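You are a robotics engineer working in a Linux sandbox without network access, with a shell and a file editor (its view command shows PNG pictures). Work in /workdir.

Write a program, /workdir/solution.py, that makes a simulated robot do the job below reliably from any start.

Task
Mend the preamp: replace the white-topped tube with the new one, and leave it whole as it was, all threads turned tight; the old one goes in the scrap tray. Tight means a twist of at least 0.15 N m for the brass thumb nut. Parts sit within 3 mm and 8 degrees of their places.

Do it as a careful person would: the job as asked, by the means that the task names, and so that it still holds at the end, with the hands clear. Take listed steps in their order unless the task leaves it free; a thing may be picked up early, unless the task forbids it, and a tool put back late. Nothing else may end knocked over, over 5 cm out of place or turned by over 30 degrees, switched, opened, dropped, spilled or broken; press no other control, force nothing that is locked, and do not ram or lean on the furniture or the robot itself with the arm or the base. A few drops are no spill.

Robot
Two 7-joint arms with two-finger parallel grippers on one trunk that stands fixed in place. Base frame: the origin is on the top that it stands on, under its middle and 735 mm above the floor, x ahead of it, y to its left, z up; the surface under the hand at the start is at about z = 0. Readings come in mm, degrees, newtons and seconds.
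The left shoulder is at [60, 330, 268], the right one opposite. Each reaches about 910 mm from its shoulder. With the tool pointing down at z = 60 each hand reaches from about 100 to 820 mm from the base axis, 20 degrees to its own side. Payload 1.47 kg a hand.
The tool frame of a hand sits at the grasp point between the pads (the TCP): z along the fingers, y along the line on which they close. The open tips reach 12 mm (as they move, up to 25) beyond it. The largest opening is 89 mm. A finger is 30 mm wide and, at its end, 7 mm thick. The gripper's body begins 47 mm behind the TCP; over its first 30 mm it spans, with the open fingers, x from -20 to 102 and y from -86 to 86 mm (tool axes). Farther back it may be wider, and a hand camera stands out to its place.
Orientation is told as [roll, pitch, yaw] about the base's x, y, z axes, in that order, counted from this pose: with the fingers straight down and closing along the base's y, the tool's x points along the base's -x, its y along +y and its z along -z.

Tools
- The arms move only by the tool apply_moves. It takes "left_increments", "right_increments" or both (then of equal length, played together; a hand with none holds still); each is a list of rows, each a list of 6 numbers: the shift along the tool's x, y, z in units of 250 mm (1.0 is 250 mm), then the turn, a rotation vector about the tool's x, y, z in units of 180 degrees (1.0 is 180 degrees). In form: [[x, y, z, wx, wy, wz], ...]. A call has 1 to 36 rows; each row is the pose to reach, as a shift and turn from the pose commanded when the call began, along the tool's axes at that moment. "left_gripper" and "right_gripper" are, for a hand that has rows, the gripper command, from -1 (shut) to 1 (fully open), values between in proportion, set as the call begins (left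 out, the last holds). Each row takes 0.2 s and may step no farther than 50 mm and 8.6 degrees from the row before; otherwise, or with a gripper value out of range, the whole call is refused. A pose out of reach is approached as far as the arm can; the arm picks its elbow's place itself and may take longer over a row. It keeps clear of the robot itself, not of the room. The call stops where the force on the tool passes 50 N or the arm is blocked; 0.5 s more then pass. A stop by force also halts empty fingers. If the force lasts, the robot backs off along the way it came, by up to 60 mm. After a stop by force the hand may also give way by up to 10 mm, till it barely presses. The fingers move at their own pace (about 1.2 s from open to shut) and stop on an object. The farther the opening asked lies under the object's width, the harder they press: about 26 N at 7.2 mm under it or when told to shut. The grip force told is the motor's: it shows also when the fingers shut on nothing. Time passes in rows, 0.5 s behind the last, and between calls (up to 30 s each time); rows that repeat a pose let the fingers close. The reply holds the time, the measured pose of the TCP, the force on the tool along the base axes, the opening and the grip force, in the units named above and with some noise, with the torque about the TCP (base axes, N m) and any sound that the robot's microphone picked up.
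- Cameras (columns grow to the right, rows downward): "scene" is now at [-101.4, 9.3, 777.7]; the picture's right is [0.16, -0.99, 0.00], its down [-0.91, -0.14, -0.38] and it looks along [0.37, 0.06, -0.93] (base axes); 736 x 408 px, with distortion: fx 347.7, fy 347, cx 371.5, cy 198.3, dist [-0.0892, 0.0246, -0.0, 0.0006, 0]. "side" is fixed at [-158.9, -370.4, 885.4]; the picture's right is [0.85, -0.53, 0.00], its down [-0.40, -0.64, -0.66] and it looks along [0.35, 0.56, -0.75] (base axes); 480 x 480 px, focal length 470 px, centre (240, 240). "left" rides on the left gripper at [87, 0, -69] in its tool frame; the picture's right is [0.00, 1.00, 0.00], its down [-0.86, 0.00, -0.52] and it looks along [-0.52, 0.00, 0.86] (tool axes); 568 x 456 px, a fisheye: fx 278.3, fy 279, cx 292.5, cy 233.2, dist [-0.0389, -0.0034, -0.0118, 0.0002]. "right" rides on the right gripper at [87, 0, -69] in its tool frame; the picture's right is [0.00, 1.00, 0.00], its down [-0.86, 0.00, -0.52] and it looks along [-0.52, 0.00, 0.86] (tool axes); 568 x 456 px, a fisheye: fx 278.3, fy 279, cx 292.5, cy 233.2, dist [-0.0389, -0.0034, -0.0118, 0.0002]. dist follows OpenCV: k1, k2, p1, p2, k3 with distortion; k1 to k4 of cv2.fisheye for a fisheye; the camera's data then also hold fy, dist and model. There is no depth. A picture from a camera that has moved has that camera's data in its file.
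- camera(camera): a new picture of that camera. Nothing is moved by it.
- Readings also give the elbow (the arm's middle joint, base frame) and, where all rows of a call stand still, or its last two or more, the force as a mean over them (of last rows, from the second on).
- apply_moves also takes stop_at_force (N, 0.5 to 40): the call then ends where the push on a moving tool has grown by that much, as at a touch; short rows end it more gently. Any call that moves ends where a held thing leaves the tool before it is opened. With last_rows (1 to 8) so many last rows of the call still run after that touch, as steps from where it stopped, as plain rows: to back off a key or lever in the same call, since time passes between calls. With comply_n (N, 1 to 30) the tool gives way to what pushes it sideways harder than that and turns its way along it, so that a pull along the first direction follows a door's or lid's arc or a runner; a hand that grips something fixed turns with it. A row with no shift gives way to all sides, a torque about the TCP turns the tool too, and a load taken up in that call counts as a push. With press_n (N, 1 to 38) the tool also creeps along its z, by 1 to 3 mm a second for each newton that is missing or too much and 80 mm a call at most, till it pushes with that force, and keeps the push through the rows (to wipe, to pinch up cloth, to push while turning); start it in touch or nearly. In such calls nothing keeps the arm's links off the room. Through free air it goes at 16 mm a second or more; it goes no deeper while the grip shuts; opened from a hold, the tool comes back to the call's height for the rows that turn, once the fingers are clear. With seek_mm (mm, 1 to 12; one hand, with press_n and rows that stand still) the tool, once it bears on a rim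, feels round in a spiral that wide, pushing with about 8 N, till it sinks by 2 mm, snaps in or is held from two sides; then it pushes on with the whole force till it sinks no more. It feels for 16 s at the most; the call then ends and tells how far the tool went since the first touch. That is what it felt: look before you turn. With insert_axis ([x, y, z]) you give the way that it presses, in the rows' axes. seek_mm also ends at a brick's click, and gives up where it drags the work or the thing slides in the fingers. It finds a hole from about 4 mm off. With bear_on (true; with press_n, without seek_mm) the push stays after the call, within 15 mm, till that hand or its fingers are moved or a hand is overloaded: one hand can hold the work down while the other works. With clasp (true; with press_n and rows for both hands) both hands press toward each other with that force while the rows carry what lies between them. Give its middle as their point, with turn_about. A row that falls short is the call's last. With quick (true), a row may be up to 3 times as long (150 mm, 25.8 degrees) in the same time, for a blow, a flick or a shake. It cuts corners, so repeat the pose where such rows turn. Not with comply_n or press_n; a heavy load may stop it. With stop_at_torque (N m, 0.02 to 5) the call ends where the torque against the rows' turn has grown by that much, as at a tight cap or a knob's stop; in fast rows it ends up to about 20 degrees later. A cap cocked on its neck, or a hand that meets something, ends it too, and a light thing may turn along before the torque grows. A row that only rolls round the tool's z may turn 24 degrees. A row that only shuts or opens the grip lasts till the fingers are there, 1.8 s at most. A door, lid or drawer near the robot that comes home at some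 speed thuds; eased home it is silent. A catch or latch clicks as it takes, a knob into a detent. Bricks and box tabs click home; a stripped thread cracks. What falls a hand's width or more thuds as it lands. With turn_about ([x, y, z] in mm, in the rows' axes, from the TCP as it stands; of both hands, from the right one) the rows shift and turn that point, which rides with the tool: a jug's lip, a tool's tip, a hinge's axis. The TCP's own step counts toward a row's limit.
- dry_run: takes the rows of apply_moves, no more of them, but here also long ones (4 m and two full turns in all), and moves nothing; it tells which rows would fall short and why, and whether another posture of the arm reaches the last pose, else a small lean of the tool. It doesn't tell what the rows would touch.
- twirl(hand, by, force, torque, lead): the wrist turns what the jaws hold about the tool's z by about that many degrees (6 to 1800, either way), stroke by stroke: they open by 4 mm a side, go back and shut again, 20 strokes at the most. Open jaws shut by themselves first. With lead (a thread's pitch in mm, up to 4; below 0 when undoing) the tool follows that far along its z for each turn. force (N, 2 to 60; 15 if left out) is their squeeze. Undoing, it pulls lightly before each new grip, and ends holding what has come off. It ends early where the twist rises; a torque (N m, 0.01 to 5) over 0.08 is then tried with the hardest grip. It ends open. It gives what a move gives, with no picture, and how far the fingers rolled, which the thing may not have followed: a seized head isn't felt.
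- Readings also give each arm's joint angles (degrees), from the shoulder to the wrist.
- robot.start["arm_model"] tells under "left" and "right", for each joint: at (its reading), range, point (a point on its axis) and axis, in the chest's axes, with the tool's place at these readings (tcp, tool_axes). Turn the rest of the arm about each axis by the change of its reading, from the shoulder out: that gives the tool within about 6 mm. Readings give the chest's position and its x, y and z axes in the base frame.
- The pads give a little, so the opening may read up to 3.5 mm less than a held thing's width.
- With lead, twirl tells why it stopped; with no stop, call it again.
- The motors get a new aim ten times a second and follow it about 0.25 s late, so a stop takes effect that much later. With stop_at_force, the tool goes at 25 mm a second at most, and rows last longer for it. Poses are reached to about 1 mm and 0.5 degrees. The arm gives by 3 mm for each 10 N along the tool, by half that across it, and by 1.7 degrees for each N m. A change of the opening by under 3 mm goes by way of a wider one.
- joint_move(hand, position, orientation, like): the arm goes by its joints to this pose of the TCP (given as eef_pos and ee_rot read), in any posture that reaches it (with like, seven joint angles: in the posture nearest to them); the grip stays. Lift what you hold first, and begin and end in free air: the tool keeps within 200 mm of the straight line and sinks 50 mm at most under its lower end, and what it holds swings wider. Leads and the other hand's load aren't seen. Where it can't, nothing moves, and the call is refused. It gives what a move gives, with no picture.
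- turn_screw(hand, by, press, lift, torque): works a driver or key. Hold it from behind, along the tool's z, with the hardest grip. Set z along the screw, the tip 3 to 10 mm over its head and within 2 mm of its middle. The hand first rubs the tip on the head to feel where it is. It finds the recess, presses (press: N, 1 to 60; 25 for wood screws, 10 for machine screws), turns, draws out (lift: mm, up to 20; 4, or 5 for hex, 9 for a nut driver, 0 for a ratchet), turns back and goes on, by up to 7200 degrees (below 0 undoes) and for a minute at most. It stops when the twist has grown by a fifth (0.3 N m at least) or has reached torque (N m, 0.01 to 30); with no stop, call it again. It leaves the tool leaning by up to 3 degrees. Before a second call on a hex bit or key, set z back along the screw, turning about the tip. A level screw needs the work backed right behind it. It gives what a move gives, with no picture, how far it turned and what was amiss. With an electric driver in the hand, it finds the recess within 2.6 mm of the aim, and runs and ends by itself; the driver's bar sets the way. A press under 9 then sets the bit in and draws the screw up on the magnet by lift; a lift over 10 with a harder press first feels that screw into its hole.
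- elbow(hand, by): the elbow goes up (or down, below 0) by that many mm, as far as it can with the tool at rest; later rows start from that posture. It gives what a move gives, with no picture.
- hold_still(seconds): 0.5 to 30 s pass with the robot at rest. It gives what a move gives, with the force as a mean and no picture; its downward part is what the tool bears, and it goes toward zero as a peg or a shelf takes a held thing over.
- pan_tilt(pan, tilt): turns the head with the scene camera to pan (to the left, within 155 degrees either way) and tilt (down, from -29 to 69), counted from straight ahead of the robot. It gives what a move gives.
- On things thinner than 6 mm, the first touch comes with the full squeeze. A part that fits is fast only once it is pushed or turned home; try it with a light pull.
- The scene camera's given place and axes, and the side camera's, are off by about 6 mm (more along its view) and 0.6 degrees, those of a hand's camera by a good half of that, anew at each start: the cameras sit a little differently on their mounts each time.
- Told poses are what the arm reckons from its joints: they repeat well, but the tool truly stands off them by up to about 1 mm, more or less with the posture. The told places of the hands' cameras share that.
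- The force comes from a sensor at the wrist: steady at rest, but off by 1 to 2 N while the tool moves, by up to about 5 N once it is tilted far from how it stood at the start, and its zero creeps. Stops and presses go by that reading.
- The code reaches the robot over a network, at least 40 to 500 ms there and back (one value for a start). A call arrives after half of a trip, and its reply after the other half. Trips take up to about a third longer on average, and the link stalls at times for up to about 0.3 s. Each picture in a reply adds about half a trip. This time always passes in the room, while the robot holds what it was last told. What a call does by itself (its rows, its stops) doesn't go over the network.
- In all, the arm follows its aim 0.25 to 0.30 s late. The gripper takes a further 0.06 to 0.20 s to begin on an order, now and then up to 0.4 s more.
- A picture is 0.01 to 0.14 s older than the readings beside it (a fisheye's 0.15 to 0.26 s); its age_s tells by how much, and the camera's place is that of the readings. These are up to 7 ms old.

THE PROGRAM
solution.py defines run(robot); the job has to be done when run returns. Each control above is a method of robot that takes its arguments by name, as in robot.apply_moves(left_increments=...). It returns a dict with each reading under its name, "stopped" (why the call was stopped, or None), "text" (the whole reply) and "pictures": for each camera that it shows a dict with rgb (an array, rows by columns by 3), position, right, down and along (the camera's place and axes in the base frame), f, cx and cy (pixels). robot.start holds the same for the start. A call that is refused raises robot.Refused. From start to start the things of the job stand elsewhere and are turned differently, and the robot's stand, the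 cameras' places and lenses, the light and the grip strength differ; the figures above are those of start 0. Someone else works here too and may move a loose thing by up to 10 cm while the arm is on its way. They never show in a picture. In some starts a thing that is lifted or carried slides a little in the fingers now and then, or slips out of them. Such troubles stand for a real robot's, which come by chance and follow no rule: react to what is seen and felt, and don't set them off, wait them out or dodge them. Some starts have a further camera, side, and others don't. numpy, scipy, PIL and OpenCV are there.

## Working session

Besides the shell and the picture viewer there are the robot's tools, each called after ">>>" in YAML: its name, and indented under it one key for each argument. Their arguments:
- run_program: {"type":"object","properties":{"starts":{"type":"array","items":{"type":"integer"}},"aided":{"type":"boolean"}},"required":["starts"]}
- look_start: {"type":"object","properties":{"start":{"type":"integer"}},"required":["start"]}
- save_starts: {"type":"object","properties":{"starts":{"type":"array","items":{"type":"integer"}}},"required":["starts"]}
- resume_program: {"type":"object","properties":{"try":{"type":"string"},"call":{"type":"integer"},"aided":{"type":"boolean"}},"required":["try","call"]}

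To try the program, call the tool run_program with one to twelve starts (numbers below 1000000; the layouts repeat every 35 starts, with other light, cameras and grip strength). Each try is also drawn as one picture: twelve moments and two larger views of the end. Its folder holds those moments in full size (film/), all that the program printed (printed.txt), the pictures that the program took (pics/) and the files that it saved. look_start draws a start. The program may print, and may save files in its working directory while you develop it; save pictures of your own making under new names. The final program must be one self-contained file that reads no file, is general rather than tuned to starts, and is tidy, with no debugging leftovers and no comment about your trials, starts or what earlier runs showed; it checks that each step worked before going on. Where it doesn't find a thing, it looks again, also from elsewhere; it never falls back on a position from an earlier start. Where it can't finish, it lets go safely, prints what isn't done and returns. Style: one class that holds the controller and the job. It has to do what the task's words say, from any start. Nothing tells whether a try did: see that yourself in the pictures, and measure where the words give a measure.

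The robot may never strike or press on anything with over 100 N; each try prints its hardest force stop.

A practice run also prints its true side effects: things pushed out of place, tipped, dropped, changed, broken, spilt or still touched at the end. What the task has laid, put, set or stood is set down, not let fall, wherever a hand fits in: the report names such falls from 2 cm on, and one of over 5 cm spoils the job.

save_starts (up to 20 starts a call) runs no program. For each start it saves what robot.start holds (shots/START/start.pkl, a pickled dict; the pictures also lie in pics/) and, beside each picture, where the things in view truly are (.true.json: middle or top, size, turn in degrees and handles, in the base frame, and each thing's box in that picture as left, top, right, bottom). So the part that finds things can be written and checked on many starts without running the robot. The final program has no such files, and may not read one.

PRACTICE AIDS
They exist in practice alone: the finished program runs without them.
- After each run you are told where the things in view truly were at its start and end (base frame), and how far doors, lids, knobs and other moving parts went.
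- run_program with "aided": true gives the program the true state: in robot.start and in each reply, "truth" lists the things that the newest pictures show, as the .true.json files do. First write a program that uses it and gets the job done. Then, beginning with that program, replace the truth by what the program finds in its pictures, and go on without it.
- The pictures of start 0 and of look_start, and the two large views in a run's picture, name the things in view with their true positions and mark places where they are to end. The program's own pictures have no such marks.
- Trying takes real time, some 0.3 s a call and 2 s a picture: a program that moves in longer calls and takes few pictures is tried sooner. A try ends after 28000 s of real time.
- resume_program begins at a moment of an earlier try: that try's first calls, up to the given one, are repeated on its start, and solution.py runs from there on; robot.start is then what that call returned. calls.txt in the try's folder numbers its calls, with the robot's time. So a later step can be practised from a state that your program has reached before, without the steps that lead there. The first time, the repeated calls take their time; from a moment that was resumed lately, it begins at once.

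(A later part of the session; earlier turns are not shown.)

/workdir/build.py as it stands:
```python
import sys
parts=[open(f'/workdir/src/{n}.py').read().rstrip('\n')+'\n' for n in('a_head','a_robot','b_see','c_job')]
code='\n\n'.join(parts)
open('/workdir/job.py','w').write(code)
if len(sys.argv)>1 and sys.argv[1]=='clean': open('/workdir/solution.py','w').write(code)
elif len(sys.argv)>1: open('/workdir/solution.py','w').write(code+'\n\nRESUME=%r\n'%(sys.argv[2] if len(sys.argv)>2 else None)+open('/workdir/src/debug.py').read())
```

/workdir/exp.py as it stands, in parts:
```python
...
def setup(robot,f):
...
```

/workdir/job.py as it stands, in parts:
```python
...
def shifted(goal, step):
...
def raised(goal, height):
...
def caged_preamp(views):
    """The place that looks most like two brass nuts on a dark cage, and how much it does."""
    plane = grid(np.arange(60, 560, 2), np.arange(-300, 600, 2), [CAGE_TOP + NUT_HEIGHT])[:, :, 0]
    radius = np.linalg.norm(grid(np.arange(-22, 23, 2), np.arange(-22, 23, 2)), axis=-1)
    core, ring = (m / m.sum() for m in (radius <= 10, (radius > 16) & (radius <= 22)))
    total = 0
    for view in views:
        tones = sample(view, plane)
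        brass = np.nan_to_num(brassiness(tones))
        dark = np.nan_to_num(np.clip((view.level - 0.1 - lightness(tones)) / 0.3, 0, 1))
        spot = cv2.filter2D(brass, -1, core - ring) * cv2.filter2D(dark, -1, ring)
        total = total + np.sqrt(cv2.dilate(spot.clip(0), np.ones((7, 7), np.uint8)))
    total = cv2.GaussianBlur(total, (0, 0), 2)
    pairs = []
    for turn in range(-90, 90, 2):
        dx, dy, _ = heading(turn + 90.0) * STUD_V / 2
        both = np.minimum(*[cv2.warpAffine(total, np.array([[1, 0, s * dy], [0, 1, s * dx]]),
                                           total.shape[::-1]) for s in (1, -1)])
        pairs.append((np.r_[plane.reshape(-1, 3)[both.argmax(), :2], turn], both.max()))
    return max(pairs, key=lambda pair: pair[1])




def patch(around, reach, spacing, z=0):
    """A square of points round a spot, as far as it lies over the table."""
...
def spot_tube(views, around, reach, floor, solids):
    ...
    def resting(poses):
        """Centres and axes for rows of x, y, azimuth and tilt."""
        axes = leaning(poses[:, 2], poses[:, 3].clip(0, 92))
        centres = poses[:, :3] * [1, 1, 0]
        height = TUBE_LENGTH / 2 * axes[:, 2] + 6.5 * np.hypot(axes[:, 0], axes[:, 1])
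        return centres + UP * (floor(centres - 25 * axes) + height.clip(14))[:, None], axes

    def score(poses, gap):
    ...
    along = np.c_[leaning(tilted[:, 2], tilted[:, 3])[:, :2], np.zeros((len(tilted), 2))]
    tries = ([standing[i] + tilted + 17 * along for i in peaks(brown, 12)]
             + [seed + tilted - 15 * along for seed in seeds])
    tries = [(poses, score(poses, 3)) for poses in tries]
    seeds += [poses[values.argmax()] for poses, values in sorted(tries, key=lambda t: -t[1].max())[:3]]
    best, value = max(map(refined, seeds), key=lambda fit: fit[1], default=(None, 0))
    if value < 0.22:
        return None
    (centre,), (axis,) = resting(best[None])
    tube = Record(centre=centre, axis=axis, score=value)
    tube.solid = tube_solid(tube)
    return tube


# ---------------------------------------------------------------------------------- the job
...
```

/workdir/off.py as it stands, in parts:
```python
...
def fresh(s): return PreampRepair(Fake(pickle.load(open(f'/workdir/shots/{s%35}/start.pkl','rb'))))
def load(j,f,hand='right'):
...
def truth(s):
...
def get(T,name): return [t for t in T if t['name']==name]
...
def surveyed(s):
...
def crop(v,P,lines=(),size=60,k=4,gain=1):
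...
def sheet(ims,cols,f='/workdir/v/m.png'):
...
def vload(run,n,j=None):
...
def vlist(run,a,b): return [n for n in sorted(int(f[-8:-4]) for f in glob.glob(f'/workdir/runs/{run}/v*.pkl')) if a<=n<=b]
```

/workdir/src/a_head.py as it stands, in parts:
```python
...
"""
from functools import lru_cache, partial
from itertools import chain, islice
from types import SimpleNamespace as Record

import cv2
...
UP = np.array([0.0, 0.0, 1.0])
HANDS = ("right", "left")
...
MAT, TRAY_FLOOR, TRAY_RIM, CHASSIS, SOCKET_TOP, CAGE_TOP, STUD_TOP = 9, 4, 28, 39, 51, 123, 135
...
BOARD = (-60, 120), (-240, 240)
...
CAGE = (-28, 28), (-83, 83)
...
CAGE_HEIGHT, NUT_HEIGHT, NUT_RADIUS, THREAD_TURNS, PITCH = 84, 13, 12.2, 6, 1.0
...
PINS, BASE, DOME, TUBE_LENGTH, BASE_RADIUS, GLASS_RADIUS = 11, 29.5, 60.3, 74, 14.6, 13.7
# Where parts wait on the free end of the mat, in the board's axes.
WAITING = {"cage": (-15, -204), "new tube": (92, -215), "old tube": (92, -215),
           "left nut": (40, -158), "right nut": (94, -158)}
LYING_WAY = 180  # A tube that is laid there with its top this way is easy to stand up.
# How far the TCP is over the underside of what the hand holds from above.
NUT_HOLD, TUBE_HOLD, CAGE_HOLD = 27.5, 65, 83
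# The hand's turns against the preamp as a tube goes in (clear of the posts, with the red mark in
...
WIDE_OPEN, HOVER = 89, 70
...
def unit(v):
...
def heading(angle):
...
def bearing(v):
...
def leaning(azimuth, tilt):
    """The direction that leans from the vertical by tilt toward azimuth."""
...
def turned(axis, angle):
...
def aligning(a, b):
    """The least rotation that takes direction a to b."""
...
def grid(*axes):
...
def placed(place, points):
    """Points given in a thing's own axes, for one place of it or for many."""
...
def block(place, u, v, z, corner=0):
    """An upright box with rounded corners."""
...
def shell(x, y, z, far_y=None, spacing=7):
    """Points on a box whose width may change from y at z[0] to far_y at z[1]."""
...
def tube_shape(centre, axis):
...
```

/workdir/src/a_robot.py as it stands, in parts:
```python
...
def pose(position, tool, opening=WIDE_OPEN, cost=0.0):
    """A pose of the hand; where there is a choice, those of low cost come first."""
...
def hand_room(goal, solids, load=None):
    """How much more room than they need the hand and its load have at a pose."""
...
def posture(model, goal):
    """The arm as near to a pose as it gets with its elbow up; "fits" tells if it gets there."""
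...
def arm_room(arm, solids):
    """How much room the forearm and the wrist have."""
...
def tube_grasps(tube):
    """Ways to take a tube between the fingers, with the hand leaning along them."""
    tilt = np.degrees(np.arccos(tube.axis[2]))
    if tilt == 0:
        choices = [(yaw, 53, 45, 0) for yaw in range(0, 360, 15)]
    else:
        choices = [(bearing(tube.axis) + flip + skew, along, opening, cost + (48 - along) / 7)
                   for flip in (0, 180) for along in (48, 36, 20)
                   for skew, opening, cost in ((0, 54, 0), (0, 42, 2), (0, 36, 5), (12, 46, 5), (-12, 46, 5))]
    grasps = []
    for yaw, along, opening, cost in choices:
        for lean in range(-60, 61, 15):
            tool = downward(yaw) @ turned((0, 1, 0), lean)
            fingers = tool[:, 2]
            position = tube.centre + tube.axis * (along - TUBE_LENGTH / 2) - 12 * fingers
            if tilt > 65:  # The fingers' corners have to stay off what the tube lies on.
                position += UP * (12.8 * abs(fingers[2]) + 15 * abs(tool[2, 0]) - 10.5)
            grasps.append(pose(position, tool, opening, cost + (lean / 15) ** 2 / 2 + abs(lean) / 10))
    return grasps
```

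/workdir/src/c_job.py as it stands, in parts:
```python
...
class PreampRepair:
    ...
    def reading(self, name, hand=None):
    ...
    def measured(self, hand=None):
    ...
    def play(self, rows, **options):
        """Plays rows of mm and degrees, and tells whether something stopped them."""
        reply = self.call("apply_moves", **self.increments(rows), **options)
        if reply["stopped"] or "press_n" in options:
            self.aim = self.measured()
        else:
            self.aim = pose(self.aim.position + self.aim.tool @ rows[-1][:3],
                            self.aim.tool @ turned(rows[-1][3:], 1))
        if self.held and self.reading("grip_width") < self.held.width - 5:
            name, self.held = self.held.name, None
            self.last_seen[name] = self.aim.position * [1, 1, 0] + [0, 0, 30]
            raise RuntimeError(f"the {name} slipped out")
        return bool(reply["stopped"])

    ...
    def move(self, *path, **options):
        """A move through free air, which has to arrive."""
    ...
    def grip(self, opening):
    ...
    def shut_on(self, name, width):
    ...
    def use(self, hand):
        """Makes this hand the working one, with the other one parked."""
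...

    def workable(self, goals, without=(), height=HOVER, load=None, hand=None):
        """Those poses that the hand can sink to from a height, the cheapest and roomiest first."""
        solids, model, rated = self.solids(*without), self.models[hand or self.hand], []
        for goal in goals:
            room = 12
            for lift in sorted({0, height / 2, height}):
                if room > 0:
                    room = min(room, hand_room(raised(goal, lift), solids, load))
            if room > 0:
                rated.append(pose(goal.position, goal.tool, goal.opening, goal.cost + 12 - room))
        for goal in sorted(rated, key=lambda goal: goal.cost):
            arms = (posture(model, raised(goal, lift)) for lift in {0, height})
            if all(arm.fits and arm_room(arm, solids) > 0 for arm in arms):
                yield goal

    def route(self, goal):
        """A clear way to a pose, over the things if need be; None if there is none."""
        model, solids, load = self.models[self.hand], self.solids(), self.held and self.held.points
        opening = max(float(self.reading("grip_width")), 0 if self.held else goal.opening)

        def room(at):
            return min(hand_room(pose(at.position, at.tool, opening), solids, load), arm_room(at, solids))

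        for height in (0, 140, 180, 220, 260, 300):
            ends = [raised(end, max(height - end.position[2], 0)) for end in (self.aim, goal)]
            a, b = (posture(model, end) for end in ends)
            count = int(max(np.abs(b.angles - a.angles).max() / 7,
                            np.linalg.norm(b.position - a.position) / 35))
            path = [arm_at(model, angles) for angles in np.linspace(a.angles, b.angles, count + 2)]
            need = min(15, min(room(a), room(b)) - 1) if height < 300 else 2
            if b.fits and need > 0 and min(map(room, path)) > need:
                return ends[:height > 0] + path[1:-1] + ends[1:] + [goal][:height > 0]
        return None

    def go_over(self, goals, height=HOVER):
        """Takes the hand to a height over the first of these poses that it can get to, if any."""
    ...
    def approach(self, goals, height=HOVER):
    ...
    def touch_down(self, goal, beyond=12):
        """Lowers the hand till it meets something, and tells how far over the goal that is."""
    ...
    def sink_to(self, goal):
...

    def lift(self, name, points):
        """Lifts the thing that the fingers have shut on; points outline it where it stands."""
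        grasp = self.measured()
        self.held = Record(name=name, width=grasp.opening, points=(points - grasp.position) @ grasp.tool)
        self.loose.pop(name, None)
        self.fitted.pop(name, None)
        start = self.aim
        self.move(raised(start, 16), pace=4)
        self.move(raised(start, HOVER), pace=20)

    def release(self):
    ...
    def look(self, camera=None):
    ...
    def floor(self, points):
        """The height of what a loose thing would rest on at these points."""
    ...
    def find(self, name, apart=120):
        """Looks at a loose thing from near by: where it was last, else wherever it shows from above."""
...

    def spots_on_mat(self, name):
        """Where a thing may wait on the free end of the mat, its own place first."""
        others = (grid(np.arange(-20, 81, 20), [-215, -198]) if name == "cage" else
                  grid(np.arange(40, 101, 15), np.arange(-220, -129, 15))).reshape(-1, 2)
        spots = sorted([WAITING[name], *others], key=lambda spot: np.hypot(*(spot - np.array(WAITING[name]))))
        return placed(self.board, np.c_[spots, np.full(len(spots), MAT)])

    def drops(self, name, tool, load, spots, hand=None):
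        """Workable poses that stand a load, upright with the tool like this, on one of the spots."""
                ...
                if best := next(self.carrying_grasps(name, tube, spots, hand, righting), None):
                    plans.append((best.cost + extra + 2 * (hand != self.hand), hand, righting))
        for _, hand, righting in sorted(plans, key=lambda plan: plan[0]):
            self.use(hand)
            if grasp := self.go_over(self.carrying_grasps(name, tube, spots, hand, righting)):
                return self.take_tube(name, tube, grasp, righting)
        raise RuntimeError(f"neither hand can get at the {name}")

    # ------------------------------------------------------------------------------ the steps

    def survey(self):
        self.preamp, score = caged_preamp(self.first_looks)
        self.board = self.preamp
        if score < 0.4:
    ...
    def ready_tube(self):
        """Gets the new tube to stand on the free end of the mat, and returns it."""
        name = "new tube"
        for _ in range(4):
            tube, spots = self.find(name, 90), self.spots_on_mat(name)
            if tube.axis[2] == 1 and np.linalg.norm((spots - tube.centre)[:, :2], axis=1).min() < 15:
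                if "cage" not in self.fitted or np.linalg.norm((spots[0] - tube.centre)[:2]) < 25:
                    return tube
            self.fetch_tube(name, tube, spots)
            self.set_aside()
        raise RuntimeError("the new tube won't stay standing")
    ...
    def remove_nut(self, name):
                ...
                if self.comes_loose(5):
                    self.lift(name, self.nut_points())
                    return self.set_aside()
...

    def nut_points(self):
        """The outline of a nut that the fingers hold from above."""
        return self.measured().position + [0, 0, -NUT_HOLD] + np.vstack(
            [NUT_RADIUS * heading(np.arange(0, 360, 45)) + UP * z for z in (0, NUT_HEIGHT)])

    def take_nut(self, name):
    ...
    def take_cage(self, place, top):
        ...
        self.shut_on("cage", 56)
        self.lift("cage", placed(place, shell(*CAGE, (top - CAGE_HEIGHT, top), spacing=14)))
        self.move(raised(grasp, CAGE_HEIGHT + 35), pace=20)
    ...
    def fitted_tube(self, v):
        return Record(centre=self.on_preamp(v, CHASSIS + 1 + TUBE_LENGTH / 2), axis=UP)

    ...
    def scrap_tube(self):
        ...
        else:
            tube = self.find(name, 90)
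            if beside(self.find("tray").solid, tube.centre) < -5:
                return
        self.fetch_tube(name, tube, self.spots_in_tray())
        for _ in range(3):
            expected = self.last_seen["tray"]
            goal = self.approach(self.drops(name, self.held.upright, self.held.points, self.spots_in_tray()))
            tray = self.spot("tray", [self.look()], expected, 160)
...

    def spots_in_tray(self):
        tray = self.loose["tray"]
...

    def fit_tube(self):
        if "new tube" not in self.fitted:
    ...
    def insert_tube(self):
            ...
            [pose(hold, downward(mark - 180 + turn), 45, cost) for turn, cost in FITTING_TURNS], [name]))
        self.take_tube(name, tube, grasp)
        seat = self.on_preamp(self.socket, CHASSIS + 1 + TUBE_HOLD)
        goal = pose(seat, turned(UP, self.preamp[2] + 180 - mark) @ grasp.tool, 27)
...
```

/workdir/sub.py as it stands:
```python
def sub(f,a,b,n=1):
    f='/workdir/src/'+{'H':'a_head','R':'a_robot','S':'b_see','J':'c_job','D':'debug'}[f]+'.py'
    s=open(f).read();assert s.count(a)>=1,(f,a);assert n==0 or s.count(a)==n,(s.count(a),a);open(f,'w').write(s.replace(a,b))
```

>>> resume_program:
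  try: "026_start10"
  call: 189
  aided: true

```text
start 10: the program ran to its end; ended at 394 s after 5 calls; force stops 0; side effects: none; picture: runs/029_start10/film.png
truly, at the start (base frame, mm): tube cage middle [245.0, 250.0, 81.0], turned -90.0 degrees; tube middle [245.0, 276.0, 77.0], turned -90.0 degrees; tube middle [331.0, 598.0, 15.0], turned 66.0 degrees; brass thumb nut middle [245.0, 318.0, 129.0], turned -90.0 degrees; brass thumb nut middle [245.0, 182.0, 129.0], turned -90.0 degrees; white-topped tube middle [245.0, 224.0, 77.0], turned -90.0 degrees; scrap tray top [244.0, -194.0, 4.0], turned -109.0 degrees; orange band t-shirt middle [445.0, -172.0, 36.0], its own corners (two of the hem, then the upper outer ends) [[524.0, -173.0, 2.0], [452.0, -183.0, 2.0], [398.0, -80.0, 1.0], [500.0, -255.0, 1.0]], the middle of its top edge [363.0, -159.0, 5.0], 19% lying open; preamp leaflet middle [544.0, 217.0, 133.0], turned -86.0 degrees; teal band t-shirt middle [455.0, 672.0, 36.0], its own corners (two of the hem, then the upper outer ends) [[376.0, 672.0, 2.0], [448.0, 683.0, 2.0], [502.0, 579.0, 1.0], [400.0, 755.0, 1.0]], the middle of its top edge [537.0, 659.0, 5.0], 19% lying open; scrap tray middle [244.0, -194.0, 14.0], turned -109.0 degrees; tube preamp middle [269.0, 250.0, 72.0], turned -90.0 degrees
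truly, at the end (base frame, mm): tube cage middle [245.0, 250.0, 81.0], turned -90.0 degrees; tube middle [245.0, 276.0, 77.0], turned -90.0 degrees; tube middle [387.0, 27.0, 19.0], turned 140.0 degrees; brass thumb nut middle [245.0, 318.0, 129.0], turned -90.0 degrees; brass thumb nut middle [245.0, 182.0, 129.0], turned -90.0 degrees; white-topped tube middle [245.0, 224.0, 77.0], turned -90.0 degrees; scrap tray top [244.0, -194.0, 4.0], turned -109.0 degrees; tube preamp middle [269.0, 250.0, 72.0], turned -90.0 degrees; preamp board middle [275.0, 250.0, 12.0], turned -90.0 degrees; orange band t-shirt middle [445.0, -172.0, 36.0], its own corners (two of the hem, then the upper outer ends) [[524.0, -173.0, 2.0], [452.0, -183.0, 2.0], [398.0, -80.0, 1.0], [500.0, -255.0, 1.0]], the middle of its top edge [363.0, -159.0, 5.0], 19% lying open; scrap tray middle [244.0, -194.0, 14.0], turned -109.0 degrees; preamp leaflet middle [544.0, 217.0, 133.0], turned -86.0 degrees; capsule middle [255.0, 335.0, -226.0], turned -90.0 degrees; desk synthesizer middle [310.0, 250.0, -305.0], turned -90.0 degrees
lean -3 [320.0, 38.8, 132.6] 56.0 F [-0.3, 0.5, 0.3] w 26.7 [([338.0, 35.0, 114.0], 6, [75.0, 153.0])]
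 touch [320.2, 38.9, 64.6] 56.1 F [-0.5, -0.2, 1.4] w 26.7 [([337.0, 35.0, 46.0], 6, [7.0, 85.0])]
 open [320.2, 38.9, 64.6] 56.1 F [-0.4, 0.3, 0.6] w 38.9 [([387.0, 27.0, 19.0], 102, [-5.0, 43.0])]
```

```bash
cd /workdir && python3 - <<'E'
from off import *
for s in (2,6,29,10,18,22,24):
    for t in get(truth(s),'tube'):
        if t['centre'][2]<60: print(s,{k:v for k,v in t.items() if k not in('box','name')})
print(get(truth(0),'brass thumb nut')[0])
ims=[]
for run,n,P in(('026_start7',540,(285,42,16)),('026_start7',546,(285,42,16)),('026_start7',600,(209,32,16)),('026_start7',605,(209,32,16))):
    n=vlist(run,n,n+3)[0];j,v=vload(run,n);ims.append(crop(v,P,size=60,k=5,gain=1.3))
for n in vlist('026_start7',42,60)[:4]:
    j,v=vload('026_start7',n);ims.append(crop(v,(230,380,20),size=120,k=2.5,gain=1.3))
sheet(ims,4)
E
```

```text
2 {'centre': [338.0, 330.0, 36.0], 'size': [30.0, 30.0, 74.0], 'yaw': -170.0, 'tilt': 53, 'foot_top_z': [-1.0, 73.0]}
6 {'centre': [240.0, 283.0, 35.0], 'size': [30.0, 30.0, 74.0], 'yaw': -54.0, 'tilt': 57, 'foot_top_z': [-3.0, 73.0]}
29 {'centre': [341.0, 331.0, 36.0], 'size': [30.0, 30.0, 74.0], 'yaw': -31.0, 'tilt': 55, 'foot_top_z': [-2.0, 73.0]}
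10 {'centre': [331.0, 598.0, 15.0], 'size': [30.0, 30.0, 74.0], 'yaw': 66.0, 'tilt': 92, 'foot_top_z': [-6.0, 35.0]}
18 {'centre': [209.0, 291.0, 23.0], 'size': [30.0, 30.0, 74.0], 'yaw': -39.0, 'tilt': 92, 'foot_top_z': [5.0, 42.0]}
22 {'centre': [244.0, 339.0, 23.0], 'size': [30.0, 30.0, 74.0], 'yaw': -36.0, 'tilt': 92, 'foot_top_z': [5.0, 42.0]}
24 {'centre': [155.0, 404.0, 14.0], 'size': [30.0, 30.0, 74.0], 'yaw': 51.0, 'tilt': 92, 'foot_top_z': [-4.0, 33.0]}
{'name': 'brass thumb nut', 'centre': [195.0, 218.0, 129.0], 'size': [25.0, 25.0, 13.0], 'yaw': -90.0, 'tilt': 0, 'foot_top_z': [123.0, 136.0], 'box': [84, 42, 111, 70]}
```

View /workdir/v/m.png

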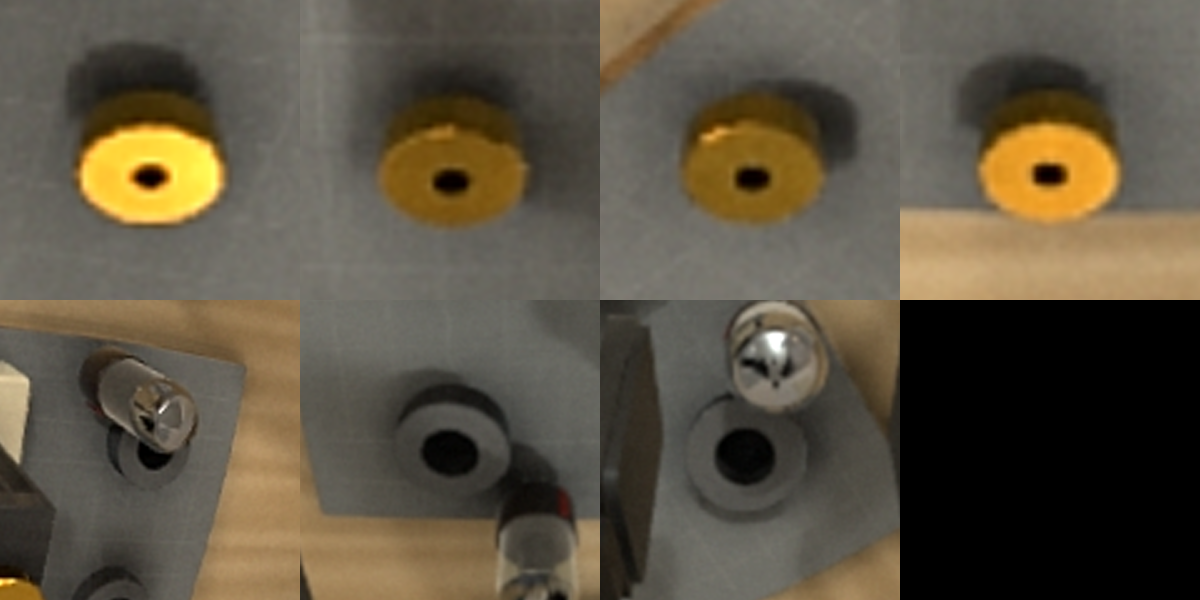

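```bash
cd /workdir && python3 exp.py <<'E'
def run(robot):
    global RING_STANDS
    j=setup(robot,'/workdir/runs/026_start10/s0193.pkl')
    def p(tag):
        r=j.readings
        T=[t for t in r.get('truth',[]) if t['name']=='tube' and abs(t['centre'][1]-276)>5]
        print(tag,r['right_eef_pos'],r['right_ee_rot'],'F',r['right_force'],'w',r['right_grip_width'],[(t['centre'],t['tilt'],t['foot_top_z']) for t in T])
    p('start')
    now=j.measured()
    pts=(tube_shape(np.array([338,35,114.7]),UP)-now.position)@now.tool
    j.held=Record(name='new tube',width=26.7,points=pts,upright=now.tool);j.loose.pop('new tube',None)
    rings=placed(j.board,RING_STANDS)+UP*13
    RING_STANDS=((-15,2000,0),)
    g=j.approach(j.drops('new tube',now.tool,pts,rings));p('over');print(rings,j.reading('joint angles'))
    for dx in (0,0,3,5,7):
        goal=shifted(g,np.array([0,dx,0]))
        j.move(raised(goal,25),pace=10)
        print(j.touch_down(goal));p('touch')
        if dx==0:
            j.grip(38.9);j.play(np.zeros((5,6)));p('open');j.grip(0)
        j.move(raised(j.aim,20),pace=5)
E
```

```text
(no output)
```

>>> resume_program:
  try: "026_start10"
  call: 189
  aided: true

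```text
start 10: the program crashed; ended at 384 s after 0 calls; force stops 0; side effects: preamp new is still touched; picture: runs/030_start10/film.png
truly, at the start (base frame, mm): tube cage middle [245.0, 250.0, 81.0], turned -90.0 degrees; tube middle [245.0, 276.0, 77.0], turned -90.0 degrees; tube middle [331.0, 598.0, 15.0], turned 66.0 degrees; brass thumb nut middle [245.0, 318.0, 129.0], turned -90.0 degrees; brass thumb nut middle [245.0, 182.0, 129.0], turned -90.0 degrees; white-topped tube middle [245.0, 224.0, 77.0], turned -90.0 degrees; scrap tray top [244.0, -194.0, 4.0], turned -109.0 degrees; orange band t-shirt middle [445.0, -172.0, 36.0], its own corners (two of the hem, then the upper outer ends) [[524.0, -173.0, 2.0], [452.0, -183.0, 2.0], [398.0, -80.0, 1.0], [500.0, -255.0, 1.0]], the middle of its top edge [363.0, -159.0, 5.0], 19% lying open; preamp leaflet middle [544.0, 217.0, 133.0], turned -86.0 degrees; teal band t-shirt middle [455.0, 672.0, 36.0], its own corners (two of the hem, then the upper outer ends) [[376.0, 672.0, 2.0], [448.0, 683.0, 2.0], [502.0, 579.0, 1.0], [400.0, 755.0, 1.0]], the middle of its top edge [537.0, 659.0, 5.0], 19% lying open; scrap tray middle [244.0, -194.0, 14.0], turned -109.0 degrees; tube preamp middle [269.0, 250.0, 72.0], turned -90.0 degrees
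truly, at the end (base frame, mm): tube cage middle [245.0, 250.0, 81.0], turned -90.0 degrees; tube middle [245.0, 276.0, 77.0], turned -90.0 degrees; tube middle [338.0, 35.0, 115.0], turned 12.0 degrees; brass thumb nut middle [245.0, 318.0, 129.0], turned -90.0 degrees; brass thumb nut middle [245.0, 182.0, 129.0], turned -90.0 degrees; white-topped tube middle [245.0, 224.0, 77.0], turned -90.0 degrees; scrap tray top [244.0, -194.0, 4.0], turned -109.0 degrees; tube preamp middle [269.0, 250.0, 72.0], turned -90.0 degrees; preamp board middle [275.0, 250.0, 12.0], turned -90.0 degrees; orange band t-shirt middle [445.0, -172.0, 36.0], its own corners (two of the hem, then the upper outer ends) [[524.0, -173.0, 2.0], [452.0, -183.0, 2.0], [398.0, -80.0, 1.0], [500.0, -255.0, 1.0]], the middle of its top edge [363.0, -159.0, 5.0], 19% lying open; scrap tray middle [244.0, -194.0, 14.0], turned -109.0 degrees; preamp leaflet middle [544.0, 217.0, 133.0], turned -86.0 degrees
start [319.7, 38.9, 132.7] [0.1, 59.2, 167.0] F [0.1, 0.4, 0.2] w 26.7 [([338.0, 35.0, 115.0], 3, [77.0, 153.0])]
Traceback (most recent call last):
  File "solution.py", line 1497, in run
    g=j.approach(j.drops('new tube',now.tool,pts,rings));p('over');print(rings,j.reading('joint angles'))
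  File "solution.py", line 947, in approach
    raise RuntimeError("there is no clear way for the arm")
RuntimeError: there is no clear way for the arm
```

```bash
cd /workdir && for s in 2 16; do grep -B1 "'by': 200" runs/026_start$s/log.txt | grep -v '^--' | sed 's/\[ */[/g; s/  */ /g; s/ F \[.*\] Mz.* q / q/' | grep -v PIC | cut -c1-110 | head -14; done; echo; python3 - <<'E'
import re,glob
for f in sorted(glob.glob('/workdir/runs/026_*/log.txt')):
    Q=[list(map(int,re.search(r' q \[(.*?)\]',l).group(1).split())) for l in open(f) if ' q [' in l]
    import numpy as np;Q=np.array(Q);print(f[-17:-8],Q.min(0),Q.max(0))
import pickle
print(pickle.load(open('/workdir/shots/0/start.pkl','rb'))['arm_model']['right']['range'])
E
```

```text
78 t168 l 5 [328.2 -12.7 106.9] [0. 51. 169.] q[-19 -71 106 149 88 15 6] 
79 t171 l J {'by': 200} [328.2 -13.2 106.8] [0. 51. 169.] q[-25 -48 90 158 -29 -6 96] 
318 t591 r J {'by': 200} [330.1 -235.5 141. ] [0. 0. 180.] q[24 -30 -5 160 -3 50 22] 
346 t640 r 4 [337.2 -15.3 143.8] [0. 0. -78.] q[98 -5 -49 135 -5 48 -50] 
347 t642 r J {'by': 200} [337.2 -15.4 143.7] [0. 0. -78.] q[98 -5 -49 135 -5 48 -50] 
370 t686 r J {'by': 200} [264.7 199. 220.1] [0. 0. -180.] q[92 21 -28 93 11 68 62] 
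 = spot_cage {centre=[229.82, -4.2, 93.0] place=[229.82, -4.2, -0.11] score=1.08}
383 t705 r J {'by': 200} [219.4 13.6 198.5] [0. -0. -60.] q[101 -19 -34 138 -12 58 -44] 
333 t645 r J {'by': 200} [260.9 27.1 145.9] [0. -0. -30.] q[123 -10 -61 137 -12 49 -80] 
339 t654 r J {'by': 200} [384.5 60.5 145.4] [-0. -0. -120.] q[94 18 -46 115 16 54 -21] 
 = mark_bearing 171.72
382 t737 r J {'by': 200} [245.3 179. 220. ] [-0. -0. 90.] q[112 20 -48 100 16 67 149] 
 = mark_bearing -176.03
409 t780 r J {'by': 200} [244.9 178.7 219.6] [-0. -0. 90.] q[103 17 -37 101 11 66 152] 
 = spot_cage {centre=[230.3, -4.73, 93.0] place=[230.3, -4.73, -1.21] score=1.06}
444 t834 r J {'by': 200} [220.3 12.6 197.9] [0. -0. -60.] q[87 -17 -21 138 -7 58 -49] 

26_start0 [-152  -88   -7   88  -35   48 -128] [ 79  34  50 172  44 107 164]
6_start10 [-152  -76  -30   73  -79   10 -138] [ 71  44  74 161  41 100 164]
6_start16 [-152  -70  -80   72  -40   30 -129] [146  41  52 173  40  95 164]
26_start2 [-152  -79  -58   73  -45   -6 -130] [129  37 118 171 106  95 162]
6_start24 [-152  -77  -50   23  -36   13 -141] [ 98  72  39 176  50  96 157]
26_start7 [-152  -67  -62   72  -39   21 -144] [127  37  49 172  69  95 164]
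[[-175.0, 175.0], [-116.0, 118.0], [-175.0, 175.0], [-3.0, 181.0], [-175.0, 175.0], [-95.0, 178.0], [-175.0, 175.0]]
```

```bash
cd /workdir && cp -r src src_bak026 && python3 - <<'E'
from sub import sub
sub('H','from functools import lru_cache, partial\nfrom itertools import chain, islice\n','from functools import lru_cache, partial\nfrom heapq import heappop, heappush\nfrom itertools import islice\n')
sub('H','''           "left nut": (40, -158), "right nut": (94, -158)}
LYING_WAY = 180  # A tube that is laid there with its top this way is easy to stand up.
''','''           "left nut": (40, -158), "right nut": (94, -158)}
# A tube that is laid at this spot, with its top this way, is easy to stand up.
LYING_SPOT, LYING_WAY = (50, -190), 180
''')
sub('H','''# Where parts wait''','''FLAT_TILT = 91.7  # from the vertical, of a tube that lies on level ground
# Where parts wait''')
s=open('src/c_job.py').read()
a=s.index("    def workable(");b=s.index("    def route(")
s=s[:a]+'''    def workable(self, goals, without=(), height=HOVER, load=None, hand=None):
        """Those poses that the hand can sink to from a height, the cheapest and roomiest first."""
        solids, model = self.solids(*without), self.models[hand or self.hand]
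        queue = sorted((goal.cost, k, False, goal) for k, goal in enumerate(goals))
        while queue:
            cost, k, has_room, goal = heappop(queue)
            if has_room:
                arms = (posture(model, raised(goal, lift)) for lift in {0, height})
                if all(arm.fits and arm_room(arm, solids) > 0 for arm in arms):
                    yield pose(goal.position, goal.tool, goal.opening, cost)
                continue
            room = 12
            for lift in sorted({0, height / 2, height}):
                if room > 0:
                    room = min(room, hand_room(raised(goal, lift), solids, load))
            if room > 0:
                heappush(queue, (cost + 12 - room, k, True, goal))

'''+s[b:]
a=s.index("    def spots_on_mat(");b=s.index("    # ------------------------------------------------------------------------------ the steps")
s=s[:a]+'''    def spots_for(self, name, lying=False):
        """Points where a thing may be put down, each with its cost."""
        if name == "old tube" and "tray" in self.loose:
            tray = self.loose["tray"]
            return [(tray.middle + tray.axes @ (u, 0, TRAY_FLOOR - tray.middle[2]), abs(u) / 2)
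                    for u in (0, -15, 15, -30, 30)]
        own, rate = (LYING_SPOT, 0.1) if lying else (WAITING[name], 1)
        others = (grid(np.arange(-20, 81, 20), [-215, -198]) if name == "cage" else
                  grid(np.arange(-10, 71, 20), [-200, -170, -300]) if lying else
                  grid(np.arange(40, 101, 15), np.arange(-220, -129, 15)))
        spots = np.vstack([own, others.reshape(-1, 2)])
        points = placed(self.board, np.c_[spots, MAT * (spots[:, 1] > BOARD[1][0])])
        return list(zip(points, rate * np.linalg.norm(spots - own, axis=1)))

    def drops(self, load, hand=None):
        """Workable poses that put a load down the way up that it is to rest."""
        points = load.points @ load.resting.T
        foot = np.r_[(points.min(0) + points.max(0))[:2] / 2, points[:, 2].min()]
        cage, scrap = load.name == "cage", load.name == "old tube"
        turns = [0] if cage else np.arange(-180, 180, 15)
        rate = 0.25 if load.lying and not scrap else 0.01
        goals = [pose(spot - turned(UP, turn) @ foot, turned(UP, turn) @ load.resting, 75 if cage else 42,
                      cost + rate * abs(turn))
                 for spot, cost in self.spots_for(load.name, load.lying) for turn in turns]
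        return self.workable(goals, [load.name, "tray" * scrap], load=load.points, hand=hand)

    def set_aside(self):
        """Puts what the hand holds where it is to wait."""
        self.put(self.approach(self.drops(self.held)))

    def put(self, goal):
        name = self.held.name
        if not -11 < self.touch_down(goal) < 14:
            raise RuntimeError(f"the {name} didn't meet the ground where it should")
        points = self.aim.position + self.held.points @ self.aim.tool.T
        self.last_seen[name] = (points.min(0) + points.max(0)) / 2
        self.loose[name] = block((0, 0, 0), *np.c_[points.min(0), points.max(0)], 12 * (name != "cage"))
        self.release()

    def take_tube(self, tube, grasp, load):
        """Sees that a tube is still under the hand, and lifts it."""
        _, score = fit_tube([self.look()], tube, (2, 2, 0), self.solids(load.name, "tray"))
        if score < 0.12:
            raise RuntimeError(f"the {load.name} isn't where it was")
        self.sink_to(grasp)
        self.shut_on(load.name, 27)
        self.lift(load)

    def carrying_plans(self, name, tube, hand):
        """Ways for a hand to move a tube, as (cost, hand, grasp, load).

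        A tube stands on its thin spigot, so it is stood up only if its lean is known exactly.
        """
        plans, all_grasps = [], tube_grasps(tube)
        for lying in {0: [False], FLAT_TILT: [False, True]}.get(tube.tilt, [True]):
            loads = [tube_load(name, tube, grasp, lying) for grasp in all_grasps]
            grasps = [grasp for grasp, load in zip(all_grasps, loads) if load.resting[2, 2] < -0.45]
            for grasp in islice(self.workable(grasps, [name], hand=hand), 10):
                load = tube_load(name, tube, grasp, lying)
                if drop := next(self.drops(load, hand), None):
                    cost = grasp.cost + drop.cost + 40 * (lying and name == "new tube") + 2 * (hand != self.hand)
                    plans.append((cost, hand, grasp, load))
        return plans

    def fetch_tube(self, name, tube):
        """Lifts a tube in a grasp with which it can be put where it is to go."""
        plans = [plan for hand in HANDS[:1 if name in self.fitted else 2]
                 for plan in self.carrying_plans(name, tube, hand)]
        for _, hand, grasp, load in sorted(plans, key=lambda plan: plan[0])[:12]:
            self.use(hand)
            if self.go_over([grasp]):
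                return self.take_tube(tube, grasp, load)
        raise RuntimeError(f"neither hand can get at the {name}")

'''+s[b:]
open('src/c_job.py','w').write(s)
open('src/a_robot.py','a').write('''

def carried(name, points, grasp, righting=np.eye(3), lying=False):
    """A thing in the hand: its outline in the tool's axes, and the tool's axes to put it down with."""
    return Record(name=name, points=(points - grasp.position) @ grasp.tool, resting=righting @ grasp.tool,
                  lying=lying)


def tube_load(name, tube, grasp, lying=False):
    """A tube as it comes to be in a grasp, whose pads turn it square to them."""
    across = grasp.tool[:, 1]
    axis = unit(tube.axis - across * (tube.axis @ across))
    way = bearing(axis)
    righting = (turned(UP, LYING_WAY - way) @ aligning(axis, leaning(way, FLAT_TILT)) if lying else
                aligning(axis, UP))
    return carried(name, tube_shape(tube.centre, axis), grasp, righting, lying)
''')
sub('R','''    tilt = np.degrees(np.arccos(tube.axis[2]))
    if tilt == 0:''','''    if tube.tilt == 0:''')
sub('R','            if tilt > 65:','            if tube.tilt > 65:')
sub('J','''    def lift(self, name, points):
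        """Lifts the thing that the fingers have shut on; points outline it where it stands."""
        grasp = self.measured()
        self.held = Record(name=name, width=grasp.opening, points=(points - grasp.position) @ grasp.tool)
        self.loose.pop(name, None)
        self.fitted.pop(name, None)
        start = self.aim
''','''    def lift(self, load):
        """Lifts the thing that the fingers have shut on."""
        self.held, load.width, start = load, float(self.reading("grip_width")), self.aim
        self.loose.pop(load.name, None)
        self.fitted.pop(load.name, None)
''')
sub('J','''            tube, spots = self.find(name, 90), self.spots_on_mat(name)
            if tube.axis[2] == 1 and np.linalg.norm((spots - tube.centre)[:, :2], axis=1).min() < 15:
                if "cage" not in self.fitted or np.linalg.norm((spots[0] - tube.centre)[:2]) < 25:
                    return tube
            self.fetch_tube(name, tube, spots)
''','''            tube = self.find(name, 90)
            gaps = [np.linalg.norm((spot - tube.centre)[:2]) for spot, _ in self.spots_for(name)]
            if tube.tilt == 0 and (gaps[0] < 25 if "cage" in self.fitted else min(gaps) < 15):
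                return tube
            self.fetch_tube(name, tube)
''')
sub('J','''        name = "new tube"
        for _ in range(4):''','''        name = "new tube"
        for _ in range(6):''')
sub('J','self.lift(name, self.nut_points())','self.lift_nut(name)',2)
sub('J','''    def nut_points(self):
        """The outline of a nut that the fingers hold from above."""
        return self.measured().position + [0, 0, -NUT_HOLD] + np.vstack(
            [NUT_RADIUS * heading(np.arange(0, 360, 45)) + UP * z for z in (0, NUT_HEIGHT)])
''','''    def lift_nut(self, name):
        grasp = self.measured()
        outline = [NUT_RADIUS * heading(np.arange(0, 360, 45)) + UP * z for z in (0, NUT_HEIGHT)]
        self.lift(carried(name, grasp.position - UP * NUT_HOLD + np.vstack(outline), grasp))
''')
sub('J','''self.lift("cage", placed(place, shell(*CAGE, (top - CAGE_HEIGHT, top), spacing=14)))''','''self.lift(carried("cage", placed(place, shell(*CAGE, (top - CAGE_HEIGHT, top), spacing=14)), grasp))''')
sub('J','TUBE_LENGTH / 2), axis=UP)','TUBE_LENGTH / 2), axis=UP, tilt=0)')
sub('J','self.fetch_tube(name, tube, self.spots_in_tray())','self.fetch_tube(name, tube)')
sub('J','self.approach(self.drops(name, self.held.upright, self.held.points, self.spots_in_tray()))','self.approach(self.drops(self.held))')
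s=open('src/c_job.py').read()
a=s.index("    def spots_in_tray(");b=s.index("    def fit_tube(")
open('src/c_job.py','w').write(s[:a]+s[b:])
sub('J','self.take_tube(name, tube, grasp)\n        seat','self.take_tube(tube, grasp, tube_load(name, tube, grasp))\n        seat')
# route: start from what the arm can reach
sub('J','''                return ends[:height > 0] + path[1:-1] + ends[1:] + [goal][:height > 0]''','''                return path[:height > 0] + path[1:-1] + ends[1:] + [goal][:height > 0]''')
# slip
sub('J','''            self.last_seen[name] = self.aim.position * [1, 1, 0] + [0, 0, 30]
''','''            self.last_seen[name] = np.r_[self.aim.position[:2], self.floor(self.aim.position) + 15]
''')
# spot_tube
sub('S','''        axes = leaning(poses[:, 2], poses[:, 3].clip(0, 92))
        centres = poses[:, :3] * [1, 1, 0]
        height = TUBE_LENGTH / 2 * axes[:, 2] + 6.5 * np.hypot(axes[:, 0], axes[:, 1])
        return centres + UP * (floor(centres - 25 * axes) + height.clip(14))[:, None], axes
''','''        axes = leaning(poses[:, 2], poses[:, 3].clip(0, 130))
        centres, level = poses[:, :3] * [1, 1, 0], np.hypot(axes[:, 0], axes[:, 1])
        heights = [floor(centres + along * axes) - along * axes[:, 2] + radius * level
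                   for along, radius in ((-TUBE_LENGTH / 2, 5), (BASE - TUBE_LENGTH / 2, BASE_RADIUS))]
        dome = (DOME - TUBE_LENGTH / 2) * axes
        heights.append(floor(centres + dome) - dome[:, 2] + GLASS_RADIUS)
        return centres + UP * np.max(heights, 0)[:, None], axes
''')
sub('S','''    (centre,), (axis,) = resting(best[None])
    tube = Record(centre=centre, axis=axis, score=value)
''','''    (centre,), (axis,) = resting(best[None])
    if abs(best[3] - FLAT_TILT) < 6 and np.ptp(floor(centre + np.outer([-26, 23], axis))) == 0:
        best[3] = FLAT_TILT
        (centre,), (axis,) = resting(best[None])
    tube = Record(centre=centre, axis=axis, tilt=best[3], score=value)
''')
sub('S','''    return max(pairs, key=lambda pair: pair[1])




def''','''    return max(pairs, key=lambda pair: pair[1])


def''')
E
python3 build.py; cat > t5.py <<'E'
from off import *
import sys
for s,C in((0,(195,150)),(2,(245,200)),(10,(245,250))):
    j=fresh(s);j.preamp=j.board=np.array([*C,0.]);j.hand='right'
    for spot in((50,-190),(10,-190)):
        row=[];t0=time.time()
        for way in range(0,360,30):
            tube=Record(centre=placed(j.board,[[*spot,23]])[0],axis=leaning(way,FLAT_TILT),tilt=FLAT_TILT)
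            P=[p for h in HANDS for p in j.carrying_plans('new tube',tube,h) if not p[3].lying]
            row.append('-' if not P else '%d%s'%(min(P,key=lambda p:p[0])[0],min(P,key=lambda p:p[0])[1][0]))
        print(C,spot,*row,round(time.time()-t0),flush=True)
E
timeout 570 python3 t5.py
```

```text
(195, 150) (50, -190) - - - - - 15l 12l 8l 8l 8l 14l - 165
(195, 150) (10, -190) 22r - - - - - 21l 8l 8l 8l 7l 22r 170
(245, 200) (50, -190) - - - - - 13r 6r 6r 8l 5r 11r - 117
```

```bash
cd /workdir && python3 - <<'E'
from sub import sub
sub('J','''        return list(zip(points, rate * np.linalg.norm(spots - own, axis=1)))''','''        return sorted(zip(points, rate * np.linalg.norm(spots - own, axis=1)), key=lambda spot: spot[1])''')
sub('J','def drops(self, load, hand=None):','def drops(self, load, hand=None, choice=None):')
sub('J','in self.spots_for(load.name, load.lying) for turn','in self.spots_for(load.name, load.lying)[:choice] for turn')
sub('J','next(self.drops(load, hand), None)','next(self.drops(load, hand, 4), None)')
sub('J','hand=hand), 10):','hand=hand), 8):')
sub('H','(50, -190), 180','(40, -190), 235')
E
python3 build.py; cat > t5.py <<'E'
from off import *
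import cProfile,pstats
def go():
  for s,C in((10,(245,250)),):
    j=fresh(s);j.preamp=j.board=np.array([*C,0.]);j.hand='right'
    for spot in((40,-190),):
        row=[];t0=time.time()
        for way in range(120,360,30):
            tube=Record(centre=placed(j.board,[[*spot,23]])[0],axis=leaning(way,FLAT_TILT),tilt=FLAT_TILT)
            P=[p for h in HANDS for p in j.carrying_plans('new tube',tube,h) if not p[3].lying]
            row.append('-' if not P else '%d%s'%(min(P,key=lambda p:p[0])[0],min(P,key=lambda p:p[0])[1][0]))
        print(C,spot,*row,round(time.time()-t0),flush=True)
cProfile.run('go()','/tmp/p');pstats.Stats('/tmp/p').sort_stats('cumtime').print_stats(14)
E
timeout 570 python3 t5.py | cut -c1-140
```

```text
(245, 250) (40, -190) - 13r 6r 6r 8l 5r 12r - 22
Wed Dec 23 21:51:24 2026    /tmp/p

         13578301 function calls (13578229 primitive calls) in 21.638 seconds

   Ordered by: cumulative time
   List reduced from 411 to 14 due to restriction <14>

   ncalls  tottime  percall  cumtime  percall filename:lineno(function)
        1    0.000    0.000   21.638   21.638 {built-in method builtins.exec}
        1    0.000    0.000   21.638   21.638 <string>:1(<module>)
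        1    0.005    0.005   21.638   21.638 /workdir/t5.py:3(go)
       16    0.029    0.002   21.578    1.349 /workdir/job.py:1208(carrying_plans)
      654    0.040    0.000   18.823    0.029 /workdir/job.py:918(workable)
      228    0.003    0.000   12.237    0.054 {built-in method builtins.next}
      791    0.002    0.000    9.498    0.012 {built-in method builtins.all}
     1980    0.004    0.000    9.497    0.005 /workdir/job.py:926(<genexpr>)
     1980    0.006    0.000    9.072    0.005 /workdir/job.py:925(<genexpr>)
     1189    0.044    0.000    9.060    0.008 /workdir/job.py:280(posture)
     9142    0.635    0.000    8.809    0.001 /workdir/job.py:254(hand_room)
```

```bash
cd /workdir && cat > t6.py <<'E'
from off import *
def go(run,a,b,point):
    L=vlist(run,a,b);j,_=vload(run,L[0]);V=[vload(run,n,j)[1] for n in L]
    t=j.spot('new tube',V,np.array(point,float),25) or j.spot('new tube',V,np.array(point,float),140)
    print(run,L,t and (t.centre,t.axis,round(t.tilt,1),round(t.score,2)))
    return j,t
def plans(j,t):
    P=sorted([p for h in HANDS for p in j.carrying_plans('new tube',t,h)],key=lambda p:p[0])
    for c,h,g,l in P[:2]:
        d=next(j.drops(l,h));ax=d.tool@g.tool.T@t.axis
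        print('    ',round(c),h,'lay' if l.lying else 'stand',g.position,'lean',round(np.degrees(np.arccos(-g.tool[2,2]))),'open',g.opening,'->',d.position,'way',round(bearing(ax)),'j4',round(posture(j.models[h],raised(g,70)).angles[3]))
    if not P: print('    none')
if __name__=='__main__':
  for a in(('026_start24',43,59,(155,404,14)),('026_start10',200,217,(337,35,46)),('026_start10',44,62,(331,598,14)),('026_start2',43,62,(338,330,36)),('026_start24',95,116,(338,-6,23))):
    j,t=go(*a)
    if t: plans(j,t)
  for s in(6,18,22):
    j,V=surveyed(s);T=[t for t in get(truth(s),'tube') if t['centre'][2]<60][0]
    t=j.spot('new tube',V,np.array(T['centre']),25);print(s,T['centre'],T['tilt'],t and (t.centre,t.axis,round(t.tilt,1),round(t.score,2)))
    if t: plans(j,t)
E
python3 t6.py
```

```text
026_start24 [52] (array([154.98, 403.6 ,  14.39]), array([-0.87,  0.5 , -0.03]), np.float64(91.7), np.float64(0.31))
     59 right lay [172.39 393.55  32.23] lean 15 open 42 -> [305.75  14.99  41.61] way -125 j4 42
     60 right lay [174.89 392.1   33.37] lean 30 open 54 -> [294.45   9.35  42.75] way -155 j4 54
026_start10 [203, 207, 212, 216] (array([355.9 ,  29.11,  24.42]), array([-0.98,  0.13,  0.12]), np.float64(82.9), np.float64(0.23))/workdir/t6.py:11: RuntimeWarning: invalid value encountered in arccos
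  print('    ',round(c),h,'lay' if l.lying else 'stand',g.position,'lean',round(np.degrees(np.arccos(-g.tool[2,2]))),'open',g.opening,'->',d.position,'way',round(bearing(ax)),'j4',round(posture(j.models[h],raised(g,70)).angles[3]))
Traceback (most recent call last):
  File "/workdir/t6.py", line 16, in <module>
    if t: plans(j,t)
          ~~~~~^^^^^
  File "/workdir/t6.py", line 11, in plans
    print('    ',round(c),h,'lay' if l.lying else 'stand',g.position,'lean',round(np.degrees(np.arccos(-g.tool[2,2]))),'open',g.opening,'->',d.position,'way',round(bearing(ax)),'j4',round(posture(j.models[h],raised(g,70)).angles[3]))
                                                                            ~~~~~^^^^^^^^^^^^^^^^^^^^^^^^^^^^^^^^^^^^^
ValueError: cannot convert float NaN to integer
```

```bash
cd /workdir && python3 - <<'E'
from off import *
U=[]
for s in range(35):
    T=truth(s);C=get(T,'tube cage')[0]['centre'];L=get(T,'preamp leaflet')
    if L:
        l=L[0];U.append((l['centre'][0]-C[0],l['centre'][1]-C[1],l['yaw']))
U=np.array(U);print(len(U),U.min(0),U.max(0));print(l)
print([t for t in T if 'shirt' in t['name']][0])
print([t for t in T if t['name']=='scrap tray'])
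E
```

```text
35 [ 241. -103. -103.] [328.  50. -73.]
{'name': 'preamp leaflet', 'centre': [506.0, 239.0, 133.0], 'size': [420.0, 193.0, 265.0], 'yaw': -89.0, 'tilt': 0, 'foot_top_z': [0.0, 265.0], 'box': [65, 170, 313, 354]}
{'name': 'orange band t-shirt', 'centre': [445.0, -222.0, 36.0], 'corners': [[506.0, -325.0, 6.0], [542.0, -240.0, 11.0], [393.0, -117.0, 5.0], [354.0, -194.0, 13.0]], 'top_z': 125.0, 'own_corners': [[524.0, -222.0, 2.0], [452.0, -233.0, 2.0], [398.0, -129.0, 1.0], [500.0, -305.0, 1.0]], 'lies_open': 0.19, 'neck': [363.0, -209.0, 5.0], 'box': [21, 166, 74, 243]}
[{'name': 'scrap tray', 'top': [214.0, -244.0, 4.0], 'size': [76.0, 106.0], 'yaw': -72.0}]
```

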